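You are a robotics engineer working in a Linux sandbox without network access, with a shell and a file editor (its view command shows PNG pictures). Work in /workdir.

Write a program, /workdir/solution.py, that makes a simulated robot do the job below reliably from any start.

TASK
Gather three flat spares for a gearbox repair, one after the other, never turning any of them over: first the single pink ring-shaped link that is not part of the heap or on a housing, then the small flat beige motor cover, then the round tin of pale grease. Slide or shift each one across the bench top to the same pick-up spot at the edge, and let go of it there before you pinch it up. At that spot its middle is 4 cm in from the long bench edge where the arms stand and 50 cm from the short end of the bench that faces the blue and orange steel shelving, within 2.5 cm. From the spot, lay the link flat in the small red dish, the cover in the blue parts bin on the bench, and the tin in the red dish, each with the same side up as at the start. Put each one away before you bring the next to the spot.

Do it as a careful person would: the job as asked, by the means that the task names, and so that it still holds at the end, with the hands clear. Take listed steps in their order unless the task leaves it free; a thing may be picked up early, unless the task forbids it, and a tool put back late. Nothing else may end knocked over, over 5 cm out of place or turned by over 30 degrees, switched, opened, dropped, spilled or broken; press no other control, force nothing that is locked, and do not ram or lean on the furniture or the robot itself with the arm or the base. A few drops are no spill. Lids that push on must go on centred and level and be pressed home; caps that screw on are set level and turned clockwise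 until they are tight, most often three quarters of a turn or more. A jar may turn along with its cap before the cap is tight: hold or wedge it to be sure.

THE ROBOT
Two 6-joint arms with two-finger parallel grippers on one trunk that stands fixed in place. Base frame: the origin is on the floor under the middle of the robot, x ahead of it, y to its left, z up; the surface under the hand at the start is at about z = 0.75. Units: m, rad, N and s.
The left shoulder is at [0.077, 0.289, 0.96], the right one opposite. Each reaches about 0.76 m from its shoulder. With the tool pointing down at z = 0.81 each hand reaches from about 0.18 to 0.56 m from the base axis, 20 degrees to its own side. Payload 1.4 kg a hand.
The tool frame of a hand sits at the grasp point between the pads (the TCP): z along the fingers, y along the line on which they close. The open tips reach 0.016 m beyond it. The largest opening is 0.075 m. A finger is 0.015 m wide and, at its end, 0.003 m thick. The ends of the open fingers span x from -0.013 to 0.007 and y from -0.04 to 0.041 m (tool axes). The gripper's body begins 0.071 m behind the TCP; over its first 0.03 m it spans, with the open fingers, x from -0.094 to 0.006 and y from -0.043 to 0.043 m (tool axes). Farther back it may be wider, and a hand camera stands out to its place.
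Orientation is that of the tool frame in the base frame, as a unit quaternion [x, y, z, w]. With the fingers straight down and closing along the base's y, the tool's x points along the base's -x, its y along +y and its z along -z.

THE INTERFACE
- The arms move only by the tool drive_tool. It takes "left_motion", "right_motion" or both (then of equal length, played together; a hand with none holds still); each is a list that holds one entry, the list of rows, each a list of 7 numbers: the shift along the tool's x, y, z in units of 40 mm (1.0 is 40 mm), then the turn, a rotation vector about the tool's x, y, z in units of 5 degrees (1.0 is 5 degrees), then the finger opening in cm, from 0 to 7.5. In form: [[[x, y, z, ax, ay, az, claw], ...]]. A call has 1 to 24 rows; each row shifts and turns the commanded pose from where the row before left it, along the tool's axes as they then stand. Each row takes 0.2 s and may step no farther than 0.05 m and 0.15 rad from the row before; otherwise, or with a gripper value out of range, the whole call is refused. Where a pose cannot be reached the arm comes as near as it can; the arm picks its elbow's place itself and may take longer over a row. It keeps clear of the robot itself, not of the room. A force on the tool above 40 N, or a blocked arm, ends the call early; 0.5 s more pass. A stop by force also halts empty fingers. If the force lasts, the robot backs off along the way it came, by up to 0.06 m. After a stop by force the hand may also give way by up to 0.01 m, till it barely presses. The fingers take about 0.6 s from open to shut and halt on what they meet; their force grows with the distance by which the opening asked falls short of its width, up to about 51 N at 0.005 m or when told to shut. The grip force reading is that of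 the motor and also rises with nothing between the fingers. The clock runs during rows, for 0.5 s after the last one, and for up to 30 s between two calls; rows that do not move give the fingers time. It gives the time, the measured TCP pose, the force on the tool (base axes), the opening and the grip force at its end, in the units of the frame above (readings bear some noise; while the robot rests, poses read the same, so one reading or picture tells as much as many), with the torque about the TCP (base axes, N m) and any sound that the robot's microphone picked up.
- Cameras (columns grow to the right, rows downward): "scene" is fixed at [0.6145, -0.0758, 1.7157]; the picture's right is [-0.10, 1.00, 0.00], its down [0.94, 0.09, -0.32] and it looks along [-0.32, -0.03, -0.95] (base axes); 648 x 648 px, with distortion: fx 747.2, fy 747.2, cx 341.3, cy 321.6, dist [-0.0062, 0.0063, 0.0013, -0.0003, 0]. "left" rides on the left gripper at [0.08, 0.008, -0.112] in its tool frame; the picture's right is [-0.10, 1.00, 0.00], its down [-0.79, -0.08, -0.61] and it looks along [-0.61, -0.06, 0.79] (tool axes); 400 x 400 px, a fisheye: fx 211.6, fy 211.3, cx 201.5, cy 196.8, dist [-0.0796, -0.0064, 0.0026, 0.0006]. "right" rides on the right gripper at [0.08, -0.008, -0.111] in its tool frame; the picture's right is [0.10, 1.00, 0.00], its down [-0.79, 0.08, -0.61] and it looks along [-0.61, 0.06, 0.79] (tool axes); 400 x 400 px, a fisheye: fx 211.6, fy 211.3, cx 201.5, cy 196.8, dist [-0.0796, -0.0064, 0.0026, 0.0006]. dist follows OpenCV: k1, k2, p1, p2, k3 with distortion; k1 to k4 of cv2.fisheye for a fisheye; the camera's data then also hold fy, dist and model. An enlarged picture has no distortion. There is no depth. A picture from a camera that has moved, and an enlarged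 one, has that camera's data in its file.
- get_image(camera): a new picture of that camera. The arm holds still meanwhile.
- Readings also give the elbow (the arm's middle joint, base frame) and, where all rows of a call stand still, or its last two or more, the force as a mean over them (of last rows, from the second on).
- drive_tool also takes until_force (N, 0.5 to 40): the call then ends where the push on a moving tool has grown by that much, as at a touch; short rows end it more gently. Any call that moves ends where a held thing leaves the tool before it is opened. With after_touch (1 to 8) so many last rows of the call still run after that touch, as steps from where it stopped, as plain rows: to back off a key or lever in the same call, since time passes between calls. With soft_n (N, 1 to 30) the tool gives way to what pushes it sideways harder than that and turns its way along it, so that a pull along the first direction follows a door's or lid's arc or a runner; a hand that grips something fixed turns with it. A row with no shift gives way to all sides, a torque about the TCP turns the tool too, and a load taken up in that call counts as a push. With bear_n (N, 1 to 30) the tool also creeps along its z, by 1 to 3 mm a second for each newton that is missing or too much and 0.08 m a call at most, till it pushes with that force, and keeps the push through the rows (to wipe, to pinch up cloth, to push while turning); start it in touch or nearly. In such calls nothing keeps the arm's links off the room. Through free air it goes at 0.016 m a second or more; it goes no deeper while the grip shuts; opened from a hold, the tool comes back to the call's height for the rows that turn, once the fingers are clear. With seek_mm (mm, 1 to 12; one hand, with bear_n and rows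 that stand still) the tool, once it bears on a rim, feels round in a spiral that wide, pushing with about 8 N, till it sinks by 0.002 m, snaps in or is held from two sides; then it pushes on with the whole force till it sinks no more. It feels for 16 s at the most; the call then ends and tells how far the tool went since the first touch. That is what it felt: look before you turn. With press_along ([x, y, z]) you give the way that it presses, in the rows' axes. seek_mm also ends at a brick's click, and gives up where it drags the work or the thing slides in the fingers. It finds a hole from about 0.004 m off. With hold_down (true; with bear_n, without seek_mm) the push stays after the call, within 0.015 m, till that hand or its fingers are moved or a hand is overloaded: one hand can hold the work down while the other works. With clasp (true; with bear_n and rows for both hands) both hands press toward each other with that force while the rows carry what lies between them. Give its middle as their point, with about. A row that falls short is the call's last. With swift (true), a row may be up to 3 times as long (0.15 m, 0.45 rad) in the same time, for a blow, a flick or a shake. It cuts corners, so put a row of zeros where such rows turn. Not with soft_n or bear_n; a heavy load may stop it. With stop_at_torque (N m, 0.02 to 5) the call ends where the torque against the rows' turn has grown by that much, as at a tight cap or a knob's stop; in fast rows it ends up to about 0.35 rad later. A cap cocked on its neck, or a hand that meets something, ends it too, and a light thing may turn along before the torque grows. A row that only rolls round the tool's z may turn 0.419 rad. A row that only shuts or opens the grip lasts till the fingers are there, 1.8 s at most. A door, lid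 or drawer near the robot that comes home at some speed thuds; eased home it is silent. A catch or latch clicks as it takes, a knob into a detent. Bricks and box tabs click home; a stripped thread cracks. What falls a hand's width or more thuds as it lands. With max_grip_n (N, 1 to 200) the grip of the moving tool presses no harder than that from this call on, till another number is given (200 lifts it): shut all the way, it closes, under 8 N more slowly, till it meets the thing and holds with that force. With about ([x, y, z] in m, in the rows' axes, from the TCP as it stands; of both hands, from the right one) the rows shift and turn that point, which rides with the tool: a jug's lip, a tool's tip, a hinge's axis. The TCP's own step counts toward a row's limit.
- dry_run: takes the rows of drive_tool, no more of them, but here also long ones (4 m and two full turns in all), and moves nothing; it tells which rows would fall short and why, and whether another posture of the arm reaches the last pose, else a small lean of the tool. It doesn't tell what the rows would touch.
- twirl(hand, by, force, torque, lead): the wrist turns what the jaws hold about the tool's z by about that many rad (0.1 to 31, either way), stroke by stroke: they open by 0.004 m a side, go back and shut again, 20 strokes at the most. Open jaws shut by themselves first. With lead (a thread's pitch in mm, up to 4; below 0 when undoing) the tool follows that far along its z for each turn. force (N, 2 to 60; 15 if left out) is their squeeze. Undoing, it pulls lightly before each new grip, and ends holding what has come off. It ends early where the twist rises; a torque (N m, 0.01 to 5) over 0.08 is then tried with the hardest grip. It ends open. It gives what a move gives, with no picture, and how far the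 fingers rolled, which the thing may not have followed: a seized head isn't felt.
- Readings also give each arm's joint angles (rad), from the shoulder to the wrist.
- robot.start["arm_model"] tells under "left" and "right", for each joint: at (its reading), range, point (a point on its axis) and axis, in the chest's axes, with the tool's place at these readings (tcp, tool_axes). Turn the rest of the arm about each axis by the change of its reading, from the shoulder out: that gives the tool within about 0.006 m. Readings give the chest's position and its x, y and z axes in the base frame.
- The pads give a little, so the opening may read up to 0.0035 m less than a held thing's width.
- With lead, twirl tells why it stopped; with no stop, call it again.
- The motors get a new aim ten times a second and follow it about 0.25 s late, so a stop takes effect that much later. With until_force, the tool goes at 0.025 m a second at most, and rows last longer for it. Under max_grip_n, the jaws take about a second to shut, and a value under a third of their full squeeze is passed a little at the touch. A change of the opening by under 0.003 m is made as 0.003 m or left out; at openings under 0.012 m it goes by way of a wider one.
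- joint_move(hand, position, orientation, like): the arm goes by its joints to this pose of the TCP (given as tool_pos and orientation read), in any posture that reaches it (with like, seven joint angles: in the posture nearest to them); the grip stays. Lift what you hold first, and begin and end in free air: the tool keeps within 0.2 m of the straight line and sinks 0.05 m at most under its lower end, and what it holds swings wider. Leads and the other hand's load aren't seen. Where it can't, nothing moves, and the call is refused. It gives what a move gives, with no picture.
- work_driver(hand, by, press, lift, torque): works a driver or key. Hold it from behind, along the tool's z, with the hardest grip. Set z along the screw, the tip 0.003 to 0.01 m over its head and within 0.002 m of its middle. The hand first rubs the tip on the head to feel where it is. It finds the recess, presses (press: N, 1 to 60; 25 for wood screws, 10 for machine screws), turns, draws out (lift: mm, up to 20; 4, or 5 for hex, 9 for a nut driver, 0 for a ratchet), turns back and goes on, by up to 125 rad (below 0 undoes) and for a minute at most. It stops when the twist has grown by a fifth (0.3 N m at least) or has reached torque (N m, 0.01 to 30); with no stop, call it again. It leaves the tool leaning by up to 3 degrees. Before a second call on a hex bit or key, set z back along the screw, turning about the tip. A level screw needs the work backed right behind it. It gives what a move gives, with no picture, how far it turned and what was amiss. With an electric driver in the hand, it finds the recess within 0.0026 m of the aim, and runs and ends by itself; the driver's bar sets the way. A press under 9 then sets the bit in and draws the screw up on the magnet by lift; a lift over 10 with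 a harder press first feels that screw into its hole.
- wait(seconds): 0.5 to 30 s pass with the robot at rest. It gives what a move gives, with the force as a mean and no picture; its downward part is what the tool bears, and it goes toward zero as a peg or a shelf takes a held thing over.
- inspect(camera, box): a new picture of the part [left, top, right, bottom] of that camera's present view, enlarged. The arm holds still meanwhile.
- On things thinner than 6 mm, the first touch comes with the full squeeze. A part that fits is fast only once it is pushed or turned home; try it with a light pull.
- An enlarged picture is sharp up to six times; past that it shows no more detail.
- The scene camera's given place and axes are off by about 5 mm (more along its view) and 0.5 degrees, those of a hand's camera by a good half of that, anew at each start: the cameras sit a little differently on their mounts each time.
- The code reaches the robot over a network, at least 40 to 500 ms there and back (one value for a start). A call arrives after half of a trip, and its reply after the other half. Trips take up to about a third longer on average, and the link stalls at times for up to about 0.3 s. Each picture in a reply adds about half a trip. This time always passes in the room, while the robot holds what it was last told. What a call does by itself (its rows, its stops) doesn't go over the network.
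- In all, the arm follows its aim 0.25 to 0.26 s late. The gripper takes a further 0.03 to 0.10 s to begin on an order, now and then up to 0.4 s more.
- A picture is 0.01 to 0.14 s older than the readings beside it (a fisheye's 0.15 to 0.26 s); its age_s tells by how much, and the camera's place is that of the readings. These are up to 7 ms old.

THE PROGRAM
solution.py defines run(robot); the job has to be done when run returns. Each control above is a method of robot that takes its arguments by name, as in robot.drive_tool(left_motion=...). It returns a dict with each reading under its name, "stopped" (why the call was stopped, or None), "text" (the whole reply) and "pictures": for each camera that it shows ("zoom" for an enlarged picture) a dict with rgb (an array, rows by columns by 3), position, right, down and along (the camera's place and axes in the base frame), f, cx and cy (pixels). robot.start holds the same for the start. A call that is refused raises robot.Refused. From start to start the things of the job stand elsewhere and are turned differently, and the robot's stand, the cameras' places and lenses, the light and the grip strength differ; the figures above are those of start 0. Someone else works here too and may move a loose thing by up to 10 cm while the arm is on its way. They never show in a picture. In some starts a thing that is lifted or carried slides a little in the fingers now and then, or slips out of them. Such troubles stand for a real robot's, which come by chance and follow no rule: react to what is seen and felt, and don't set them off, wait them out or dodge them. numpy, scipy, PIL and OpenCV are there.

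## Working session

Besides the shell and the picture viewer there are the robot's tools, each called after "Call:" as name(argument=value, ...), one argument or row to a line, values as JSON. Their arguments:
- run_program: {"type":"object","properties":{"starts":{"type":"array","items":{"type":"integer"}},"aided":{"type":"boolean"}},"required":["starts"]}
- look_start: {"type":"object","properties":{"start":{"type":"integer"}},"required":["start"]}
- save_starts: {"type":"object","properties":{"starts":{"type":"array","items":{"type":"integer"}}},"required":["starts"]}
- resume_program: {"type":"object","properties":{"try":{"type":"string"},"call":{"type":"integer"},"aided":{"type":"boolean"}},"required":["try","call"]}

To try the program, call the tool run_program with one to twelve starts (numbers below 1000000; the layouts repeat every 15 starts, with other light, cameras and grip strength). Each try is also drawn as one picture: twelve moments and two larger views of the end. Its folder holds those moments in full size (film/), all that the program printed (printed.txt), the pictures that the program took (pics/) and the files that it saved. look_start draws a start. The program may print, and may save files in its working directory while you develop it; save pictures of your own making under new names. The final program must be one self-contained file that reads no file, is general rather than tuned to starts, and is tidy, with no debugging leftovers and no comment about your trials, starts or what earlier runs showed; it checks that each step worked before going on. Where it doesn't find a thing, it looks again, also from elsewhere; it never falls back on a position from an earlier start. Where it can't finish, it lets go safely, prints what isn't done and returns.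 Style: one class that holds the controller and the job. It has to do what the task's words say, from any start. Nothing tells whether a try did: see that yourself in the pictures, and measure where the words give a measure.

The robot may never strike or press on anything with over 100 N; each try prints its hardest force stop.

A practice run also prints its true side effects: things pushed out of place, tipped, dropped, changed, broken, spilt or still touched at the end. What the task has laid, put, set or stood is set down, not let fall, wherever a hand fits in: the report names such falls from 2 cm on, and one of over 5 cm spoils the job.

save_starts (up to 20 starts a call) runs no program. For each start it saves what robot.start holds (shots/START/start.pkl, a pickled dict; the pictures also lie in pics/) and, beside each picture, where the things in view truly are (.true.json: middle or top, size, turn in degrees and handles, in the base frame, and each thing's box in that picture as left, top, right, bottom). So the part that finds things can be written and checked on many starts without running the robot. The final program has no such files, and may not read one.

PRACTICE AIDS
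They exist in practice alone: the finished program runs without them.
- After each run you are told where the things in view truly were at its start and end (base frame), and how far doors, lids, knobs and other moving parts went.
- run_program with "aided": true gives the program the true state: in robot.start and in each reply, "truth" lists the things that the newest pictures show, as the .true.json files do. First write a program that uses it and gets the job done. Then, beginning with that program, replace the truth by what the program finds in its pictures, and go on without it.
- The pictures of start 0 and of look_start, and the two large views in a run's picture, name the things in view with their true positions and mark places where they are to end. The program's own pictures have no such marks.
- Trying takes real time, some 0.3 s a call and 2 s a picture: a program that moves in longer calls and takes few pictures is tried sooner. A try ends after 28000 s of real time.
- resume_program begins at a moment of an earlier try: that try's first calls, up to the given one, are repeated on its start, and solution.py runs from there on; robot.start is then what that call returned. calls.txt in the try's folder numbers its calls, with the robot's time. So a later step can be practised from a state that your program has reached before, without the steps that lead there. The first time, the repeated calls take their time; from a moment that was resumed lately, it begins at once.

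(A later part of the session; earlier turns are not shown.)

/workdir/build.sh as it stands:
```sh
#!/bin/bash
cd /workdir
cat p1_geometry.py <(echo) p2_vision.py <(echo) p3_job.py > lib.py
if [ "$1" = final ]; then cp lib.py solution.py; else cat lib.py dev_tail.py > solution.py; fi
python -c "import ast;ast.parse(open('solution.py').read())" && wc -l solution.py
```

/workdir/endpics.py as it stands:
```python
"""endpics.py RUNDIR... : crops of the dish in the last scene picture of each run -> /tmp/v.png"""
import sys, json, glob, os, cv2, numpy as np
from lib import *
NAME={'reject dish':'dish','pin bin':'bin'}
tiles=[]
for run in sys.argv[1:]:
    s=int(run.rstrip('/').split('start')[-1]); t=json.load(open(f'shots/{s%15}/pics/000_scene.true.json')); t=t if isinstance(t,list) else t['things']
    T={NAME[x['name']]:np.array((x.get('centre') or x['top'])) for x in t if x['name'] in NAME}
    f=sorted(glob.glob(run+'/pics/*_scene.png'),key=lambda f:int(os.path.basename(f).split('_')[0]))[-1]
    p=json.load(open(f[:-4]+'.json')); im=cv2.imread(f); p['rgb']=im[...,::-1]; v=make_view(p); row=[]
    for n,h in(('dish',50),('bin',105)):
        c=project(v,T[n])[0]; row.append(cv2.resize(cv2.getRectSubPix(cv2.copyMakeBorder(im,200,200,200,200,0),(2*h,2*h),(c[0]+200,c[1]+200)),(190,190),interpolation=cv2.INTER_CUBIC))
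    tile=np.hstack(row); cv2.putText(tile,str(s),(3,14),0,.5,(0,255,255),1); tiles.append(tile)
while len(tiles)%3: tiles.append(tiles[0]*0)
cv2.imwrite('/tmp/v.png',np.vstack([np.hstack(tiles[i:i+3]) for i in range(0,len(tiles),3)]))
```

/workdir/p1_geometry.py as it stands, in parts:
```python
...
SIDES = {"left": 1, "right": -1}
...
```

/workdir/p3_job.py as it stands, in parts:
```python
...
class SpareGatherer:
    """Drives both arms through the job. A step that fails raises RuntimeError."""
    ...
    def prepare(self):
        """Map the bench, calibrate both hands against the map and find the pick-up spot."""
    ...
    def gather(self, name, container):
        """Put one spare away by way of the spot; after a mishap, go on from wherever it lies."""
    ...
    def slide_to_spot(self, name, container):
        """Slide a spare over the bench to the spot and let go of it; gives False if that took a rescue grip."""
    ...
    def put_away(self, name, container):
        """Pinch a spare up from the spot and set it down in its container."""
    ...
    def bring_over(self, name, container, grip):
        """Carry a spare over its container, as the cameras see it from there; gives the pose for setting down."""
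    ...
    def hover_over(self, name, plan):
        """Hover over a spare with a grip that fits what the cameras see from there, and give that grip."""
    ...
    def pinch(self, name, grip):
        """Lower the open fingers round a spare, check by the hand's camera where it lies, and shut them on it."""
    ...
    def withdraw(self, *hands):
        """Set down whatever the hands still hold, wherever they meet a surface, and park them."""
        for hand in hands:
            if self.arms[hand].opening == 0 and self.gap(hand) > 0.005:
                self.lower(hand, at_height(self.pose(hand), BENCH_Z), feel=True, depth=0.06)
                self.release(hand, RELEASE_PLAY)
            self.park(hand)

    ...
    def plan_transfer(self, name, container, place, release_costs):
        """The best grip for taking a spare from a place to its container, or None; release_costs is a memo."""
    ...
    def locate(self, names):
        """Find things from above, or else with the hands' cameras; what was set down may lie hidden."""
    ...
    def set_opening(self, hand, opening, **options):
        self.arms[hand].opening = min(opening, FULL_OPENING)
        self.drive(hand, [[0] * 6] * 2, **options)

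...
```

View /workdir/runs/048_start1041/film.png

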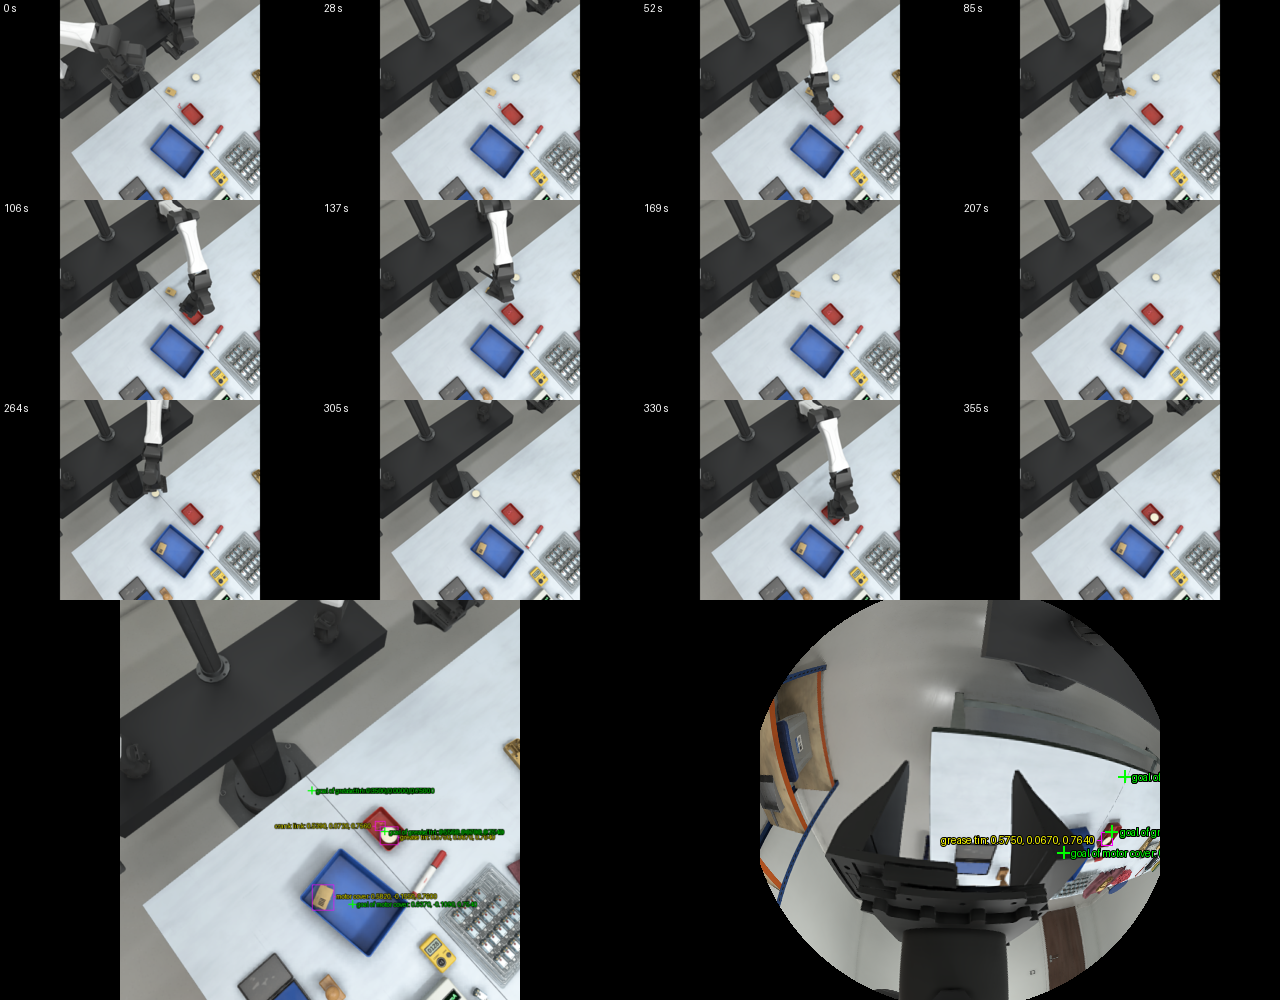

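```bash
cd /workdir && sed -n '150,166p' runs/048_start1041/calls.txt; sed -n '178,190p' runs/048_start1041/calls.txt; cat > solution.py <<'EOF'
def run(robot):
    r=robot.start
    print({k:v for k,v in r.items() if k.startswith('right') or k in('time_s','stopped')})
    print([(t['name'],t.get('centre'),t.get('yaw'),t.get('tilt')) for t in robot.get_image(camera='right').get('truth') or [] if t['name'] in('motor cover','pin bin')])
    robot.get_image(camera='scene')
EOF
```

```text
150 184.0 s drive_tool
151 184.8 s drive_tool
152 185.7 s drive_tool
153 186.5 s drive_tool
154 186.7 s get_image
155 188.9 s drive_tool
156 194.4 s drive_tool
157 197.9 s drive_tool
158 199.6 s wait
159 200.7 s drive_tool
160 204.9 s drive_tool
161 205.8 s joint_move
162 205.9 s get_image
163 206.4 s inspect
164 206.8 s get_image
165 212.0 s drive_tool
166 212.1 s get_image
178 222.5 s get_image
179 224.7 s drive_tool
180 225.7 s drive_tool
181 226.7 s drive_tool
182 226.8 s get_image
183 228.3 s drive_tool
184 229.3 s drive_tool
185 230.4 s drive_tool
186 231.3 s drive_tool
187 232.3 s drive_tool
188 232.5 s get_image
189 233.7 s drive_tool
190 234.8 s drive_tool
```

Call:
resume_program(
  try="048_start1041",
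  call=156,
  aided=true,
)

```text
start 1041: the program ran to its end; ended at 195 s after 2 calls; force stops 0; side effects: cover is still touched; picture: runs/049_start1041/film.png
truly, at the start (base frame, m): crank link middle [0.477, 0.056, 0.752], turned -47.0 degrees; bare bench strip top [0.445, 0.35, 0.75], turned 90.0 degrees; reject dish top [0.555, 0.071, 0.754], turned -179.0 degrees; motor cover middle [0.391, 0.071, 0.756], turned 20.0 degrees; pin bin top [0.637, -0.109, 0.754], turned 100.0 degrees; grease tin middle [0.419, 0.226, 0.76], turned -131.0 degrees; reject dish middle [0.555, 0.071, 0.762], turned -179.0 degrees
truly, at the end (base frame, m): crank link middle [0.538, 0.073, 0.756], turned -106.0 degrees; bare bench strip top [0.445, 0.35, 0.75], turned 90.0 degrees; reject dish top [0.555, 0.071, 0.754], turned -179.0 degrees; motor cover middle [0.501, -0.085, 0.849], turned 18.0 degrees; pin bin top [0.637, -0.109, 0.754], turned 100.0 degrees; grease tin middle [0.419, 0.226, 0.76], turned -131.0 degrees; pin bin middle [0.637, -0.109, 0.787], turned 100.0 degrees; reject dish middle [0.555, 0.071, 0.762], turned -179.0 degrees; marker pen middle [0.71, 0.08, 0.759], turned 102.0 degrees; rubber stamp middle [0.75, -0.27, 0.789], turned -180.0 degrees; ink pad middle [0.675, -0.375, 0.758], turned 90.0 degrees; toy motor middle [0.827, 0.056, 0.772], turned 91.0 degrees; piece counter middle [0.85, -0.035, 0.759], turned 90.0 degrees; toy motor middle [0.826, 0.081, 0.772], turned 92.0 degrees; count key middle [0.868, -0.044, 0.768], slid to -0.0 (shut 0.0, open 0.002); zero key middle [0.868, -0.02, 0.768], slid to -0.0 (shut 0.0, open 0.002)
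truly, parts that move: count key slides from 0 (shut) to 2 (open) mm: -0 at the start, -0 to -0 on the way, -0 at the end; zero key slides from 0 (shut) to 2 (open) mm: -0 at the start, -0 to -0 on the way, -0 at the end
{'stopped': None, 'time_s': 194.4, 'right_tool_pos': [0.4975, -0.0883, 0.8623], 'right_orientation': [-0.133, 0.975, 0.03, 0.177], 'right_wrist_force': [-7.8, -2.5, -1.0], 'right_moment': [0.05, -0.07, -0.05], 'right_finger_gap': 0.0367, 'right_grasp_force': 3.8, 'right_joint angles': [0.454, 0.73, 0.0, 1.299, 0.756, 1.623, 0.173], 'right_elbow': [0.236, -0.2139, 1.1573], "right joints allow a turn about the tool's z of": [1.92, -2.269]}
[('motor cover', [0.501, -0.085, 0.849], 18.0, 1), ('pin bin', None, 100.0, None), ('pin bin', [0.637, -0.109, 0.787], 100.0, 0)]
```

```bash
cd /workdir && cat > exp_drop.py <<'EOF'

def job(j):
    j.prepare(); j.gather('link','dish')
    name,container='cover','bin'
    j.withdraw(*SIDES); j.locate({name}); j.slide_to_spot(name,container); j.withdraw(*SIDES); j.locate({name})
    grip=j.hover_over(name,lambda: j.plan_transfer(name,container,j.places[name],{})); j.pinch(name,grip)
    j.bring_over(name,container,grip); j.set_opening(grip.hand,.05); j.robot.wait(seconds=1)
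    j.withdraw(*SIDES); j.locate({name}); print('dropped',TRUE[name])
    j.spot=j.places[name][:3]
    try: j.put_away(name,container); print('laid anew',TRUE[name])
    except RuntimeError as e: print(e)
    j.withdraw(*SIDES)
SpareGatherer.run=job
EOF
./build.sh dev && cat exp_drop.py >> solution.py
```

```text
1454 solution.py
```

Call:
run_program(
  starts=[253,255],
  aided=true,
)

```text
start 253: the program ran to its end; ended at 271 s after 212 calls; force stops 0; side effects: cover was dropped, not set down; motor cover was let fall 8 cm into its place; picture: runs/050_start253/film.png
truly, at the start (base frame, m): crank link middle [0.448, -0.118, 0.752], turned -78.0 degrees; bare bench strip top [0.395, 0.3, 0.75], turned 90.0 degrees; reject dish top [0.487, 0.082, 0.754], turned 94.0 degrees; motor cover middle [0.344, 0.058, 0.756], turned -20.0 degrees; pin bin top [0.555, -0.238, 0.754], turned 178.0 degrees; grease tin middle [0.329, 0.127, 0.76], turned -96.0 degrees; reject dish middle [0.487, 0.082, 0.762], turned 94.0 degrees; pin bin middle [0.555, -0.238, 0.787], turned 178.0 degrees
truly, at the end (base frame, m): crank link middle [0.484, 0.106, 0.756], turned -25.0 degrees; bare bench strip top [0.395, 0.3, 0.75], turned 90.0 degrees; reject dish top [0.487, 0.082, 0.754], turned 94.0 degrees; motor cover middle [0.542, -0.264, 0.76], turned 178.0 degrees; pin bin top [0.555, -0.238, 0.754], turned 178.0 degrees; grease tin middle [0.329, 0.127, 0.76], turned -96.0 degrees; pin bin middle [0.555, -0.238, 0.787], turned 178.0 degrees; bare housing middle [0.611, 0.446, 0.761], turned 81.0 degrees
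truly, parts that move: count key slides from 0 (shut) to 2 (open) mm: -0 at the start, -0 to -0 on the way, -0 at the end; contact arm turns from -4 (shut) to 100 (open) degrees: 100 at the start, 100 to 100 on the way, 100 at the end
dropped [   0.525   -0.253    0.76  -179.       0.   ]
laid anew [  0.542  -0.264   0.76  178.      0.   ]

start 255: the program ran to its end; ended at 270 s after 207 calls; force stops 0; side effects: cover was dropped, not set down; motor cover was let fall 7 cm into its place; picture: runs/050_start255/film.png
truly, at the start (base frame, m): crank link middle [0.416, -0.078, 0.752], turned 80.0 degrees; bare bench strip top [0.395, 0.25, 0.75], turned 90.0 degrees; reject dish top [0.484, 0.013, 0.754], turned 74.0 degrees; motor cover middle [0.291, -0.013, 0.756], turned -152.0 degrees; pin bin top [0.555, -0.252, 0.754], turned 93.0 degrees; grease tin middle [0.35, 0.065, 0.76], turned -95.0 degrees; pin bin middle [0.555, -0.252, 0.787], turned 93.0 degrees; reject dish middle [0.484, 0.013, 0.762], turned 74.0 degrees; rubber stamp middle [0.7, -0.37, 0.789], turned -180.0 degrees; ink pad middle [0.625, -0.475, 0.758], turned 90.0 degrees
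truly, at the end (base frame, m): crank link middle [0.477, -0.008, 0.756], turned 135.0 degrees; bare bench strip top [0.395, 0.25, 0.75], turned 90.0 degrees; reject dish top [0.484, 0.014, 0.754], turned 74.0 degrees; motor cover middle [0.513, -0.256, 0.76], turned -178.0 degrees; pin bin top [0.555, -0.253, 0.754], turned 93.0 degrees; grease tin middle [0.35, 0.065, 0.76], turned -95.0 degrees; pin bin middle [0.555, -0.253, 0.787], turned 93.0 degrees; bare housing middle [0.611, 0.396, 0.761], turned 81.0 degrees
truly, parts that move: count key slides from 0 (shut) to 2 (open) mm: -0 at the start, -0 to -0 on the way, -0 at the end; contact arm turns from -4 (shut) to 100 (open) degrees: 100 at the start, 100 to 100 on the way, 100 at the end; zero key slides from 0 (shut) to 2 (open) mm: -0 at the start, -0 to -0 on the way, -0 at the end
dropped [   0.494   -0.237    0.76  -178.       0.   ]
laid anew [   0.513   -0.256    0.76  -178.       0.   ]
```

```bash
cd /workdir && cat > solution.py <<'EOF'
import numpy as np
from scipy.spatial.transform import Rotation
def run(robot):
    r=robot.start; R=Rotation.from_quat(r['right_orientation']).as_matrix()
    step=np.array([.085,-.05,0])/9@R/0.04
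    r=robot.drive_tool(right_motion=[[[*map(float,step),0,0,0,0]]*9+[[0]*7]*8])
    print(r['time_s'],r['stopped'],r['right_tool_pos'],r['right_wrist_force'],r['right_finger_gap'],[(t.get('centre'),t.get('yaw'),t.get('tilt')) for t in r.get('truth') or [] if t['name']=='motor cover'])
EOF
```

```text
(no output)
```

Call:
resume_program(
  try="048_start1041",
  call=156,
  aided=true,
)

```text
start 1041: the program ran to its end; ended at 198 s after 1 calls; force stops 0; side effects: cover was dropped, not set down; motor cover was let fall 7 cm into its place; picture: runs/051_start1041/film.png
truly, at the start (base frame, m): crank link middle [0.477, 0.056, 0.752], turned -47.0 degrees; bare bench strip top [0.445, 0.35, 0.75], turned 90.0 degrees; reject dish top [0.555, 0.071, 0.754], turned -179.0 degrees; motor cover middle [0.391, 0.071, 0.756], turned 20.0 degrees; pin bin top [0.637, -0.109, 0.754], turned 100.0 degrees; grease tin middle [0.419, 0.226, 0.76], turned -131.0 degrees; reject dish middle [0.555, 0.071, 0.762], turned -179.0 degrees
truly, at the end (base frame, m): crank link middle [0.538, 0.073, 0.756], turned -106.0 degrees; bare bench strip top [0.445, 0.35, 0.75], turned 90.0 degrees; reject dish top [0.555, 0.071, 0.754], turned -179.0 degrees; motor cover middle [0.592, -0.128, 0.76], turned 150.0 degrees; pin bin top [0.637, -0.109, 0.754], turned 100.0 degrees; grease tin middle [0.419, 0.226, 0.76], turned -131.0 degrees; pin bin middle [0.637, -0.109, 0.787], turned 100.0 degrees; reject dish middle [0.555, 0.071, 0.762], turned -179.0 degrees; rubber stamp middle [0.75, -0.27, 0.789], turned -180.0 degrees; marker pen middle [0.71, 0.08, 0.759], turned 102.0 degrees; ink pad middle [0.675, -0.375, 0.758], turned 90.0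 degrees; piece counter middle [0.85, -0.035, 0.759], turned 90.0 degrees; count key middle [0.868, -0.044, 0.768], slid to -0.0 (shut 0.0, open 0.002); toy motor middle [0.827, 0.056, 0.772], turned 91.0 degrees; zero key middle [0.868, -0.02, 0.768], slid to -0.0 (shut 0.0, open 0.002); contact arm middle [0.906, -0.15, 0.826], turned to 100.0 degrees (shut -4.0, open 100.0)
truly, parts that move: count key slides from 0 (shut) to 2 (open) mm: -0 at the start, -0 to -0 on the way, -0 at the end; zero key slides from 0 (shut) to 2 (open) mm: -0 at the start, -0 to -0 on the way, -0 at the end; contact arm turns from -4 (shut) to 100 (open) degrees: 100 at the start, 100 to 100 on the way, 100 at the end
197.9 stopped in row 9 (right hand): the held thing left the tool; the commanded pose is now the measured one [0.5748, -0.1341, 0.8595] [-4.6, -1.6, -1.2] 0.006 [([0.592, -0.128, 0.76], 150.0, 180)]
```

```bash
cd /workdir && cp final_candidate_4.py solution.py && cmp solution.py final_candidate_4.py && python judge.py runs/048_start* ; python endpics.py runs/048_start*; wc solution.py
```

```text
048_start1039 offset spread [2 1] link 6mm@73 6mm@76 | cover 2mm@159 2mm@162 | tin 6mm@243
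048_start1040 offset spread [3 1] link 4mm@74 | cover 3mm@157 2mm@202 | tin 5mm@285
048_start1041 offset spread [1 2] link 5mm@79 | cover 2mm@164 | tin 3mm@243 3mm@247 4mm@274
048_start1042 offset spread [2 2] link 13mm@75 9mm@130 | cover 13mm@216 | tin 16mm@313
048_start1043 offset spread [0 1] link 4mm@79 | cover 4mm@169 | tin 3mm@263
048_start1044 offset spread [1 2] link 3mm@75 6mm@79 | cover 8mm@172 | tin 6mm@273
048_start1045 offset spread [2 3] link 3mm@82 4mm@138 | cover 5mm@234 | tin 2mm@320
048_start1046 offset spread [2 3] link 8mm@180 6mm@210 5mm@274 | cover 6mm@353 | tin 2mm@447
048_start1047 offset spread [1 3] link 5mm@158 | cover 4mm@249 | tin 3mm@333
048_start1048 offset spread [1 3] link 7mm@82 | cover 3mm@183 | tin 3mm@270
048_start1049 offset spread [3 1] link 3mm@77 | cover 3mm@170 | tin 2mm@257
048_start1050 offset spread [2 2] link 1mm@74 3mm@145 | cover 3mm@227 | tin 3mm@311
 1363  8086 69690 solution.py
```

View /tmp/v.png

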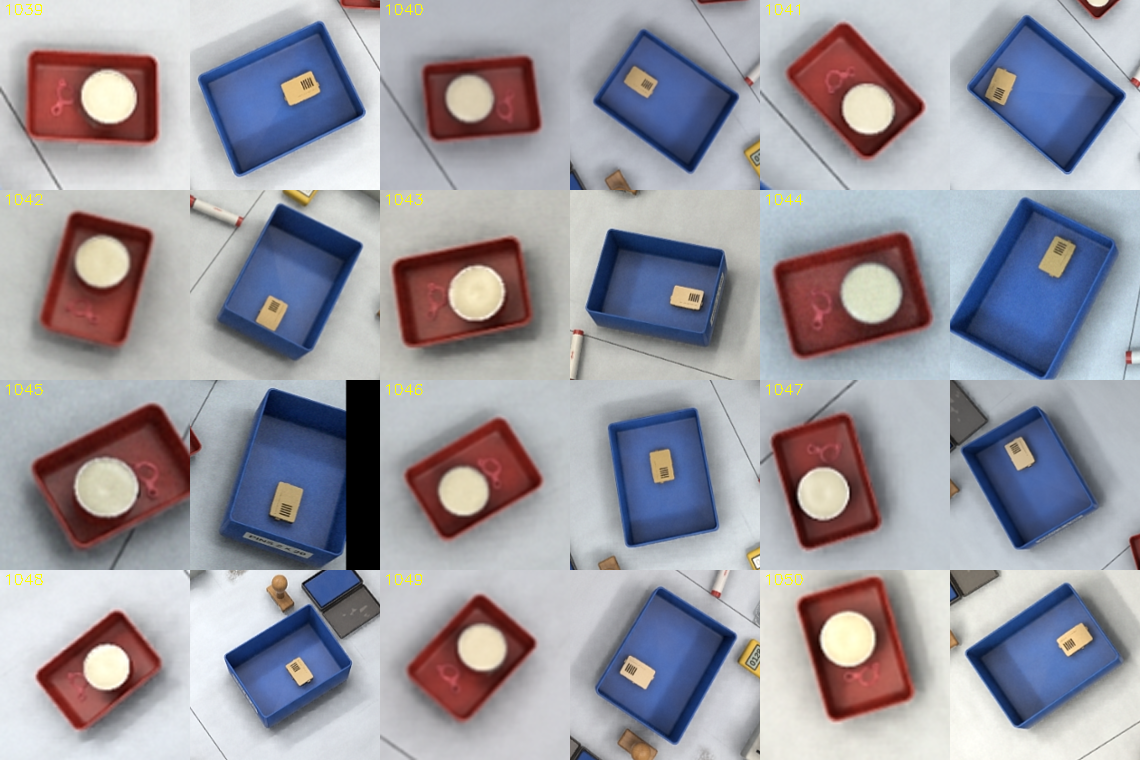

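```bash
cd /workdir && for s in 1046 1047 1050; do echo "== $s"; ls runs/048_start$s; cat runs/048_start$s/printed.txt; done
```

```text
== 1046
calls.txt
film
film.png
pics
printed.txt
solution.py
Trouble with the link: the left hand stopped (stopped in row 24 (left hand): the held thing left the tool; the commanded pose is now the measured one).
Trouble with the link: the left hand stopped (stopped in row 12 (left hand): the held thing left the tool; the commanded pose is now the measured one).
The link lies in the dish.
The cover lies in the bin.
The tin lies in the dish.
== 1047
calls.txt
film
film.png
pics
printed.txt
solution.py
Trouble with the link: the left hand stopped (stopped in row 1 (left hand): the held thing left the tool; the commanded pose is now the measured one).
Trouble with the link: the left hand stopped (stopped in row 6 (left hand): the held thing left the tool; the commanded pose is now the measured one).
The link lies in the dish.
The cover lies in the bin.
The tin lies in the dish.
== 1050
calls.txt
film
film.png
pics
printed.txt
solution.py
Trouble with the link: the left hand stopped (stopped in row 14 (left hand): the held thing left the tool; the commanded pose is now the measured one).
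The link lies in the dish.
The cover lies in the bin.
The tin lies in the dish.
```

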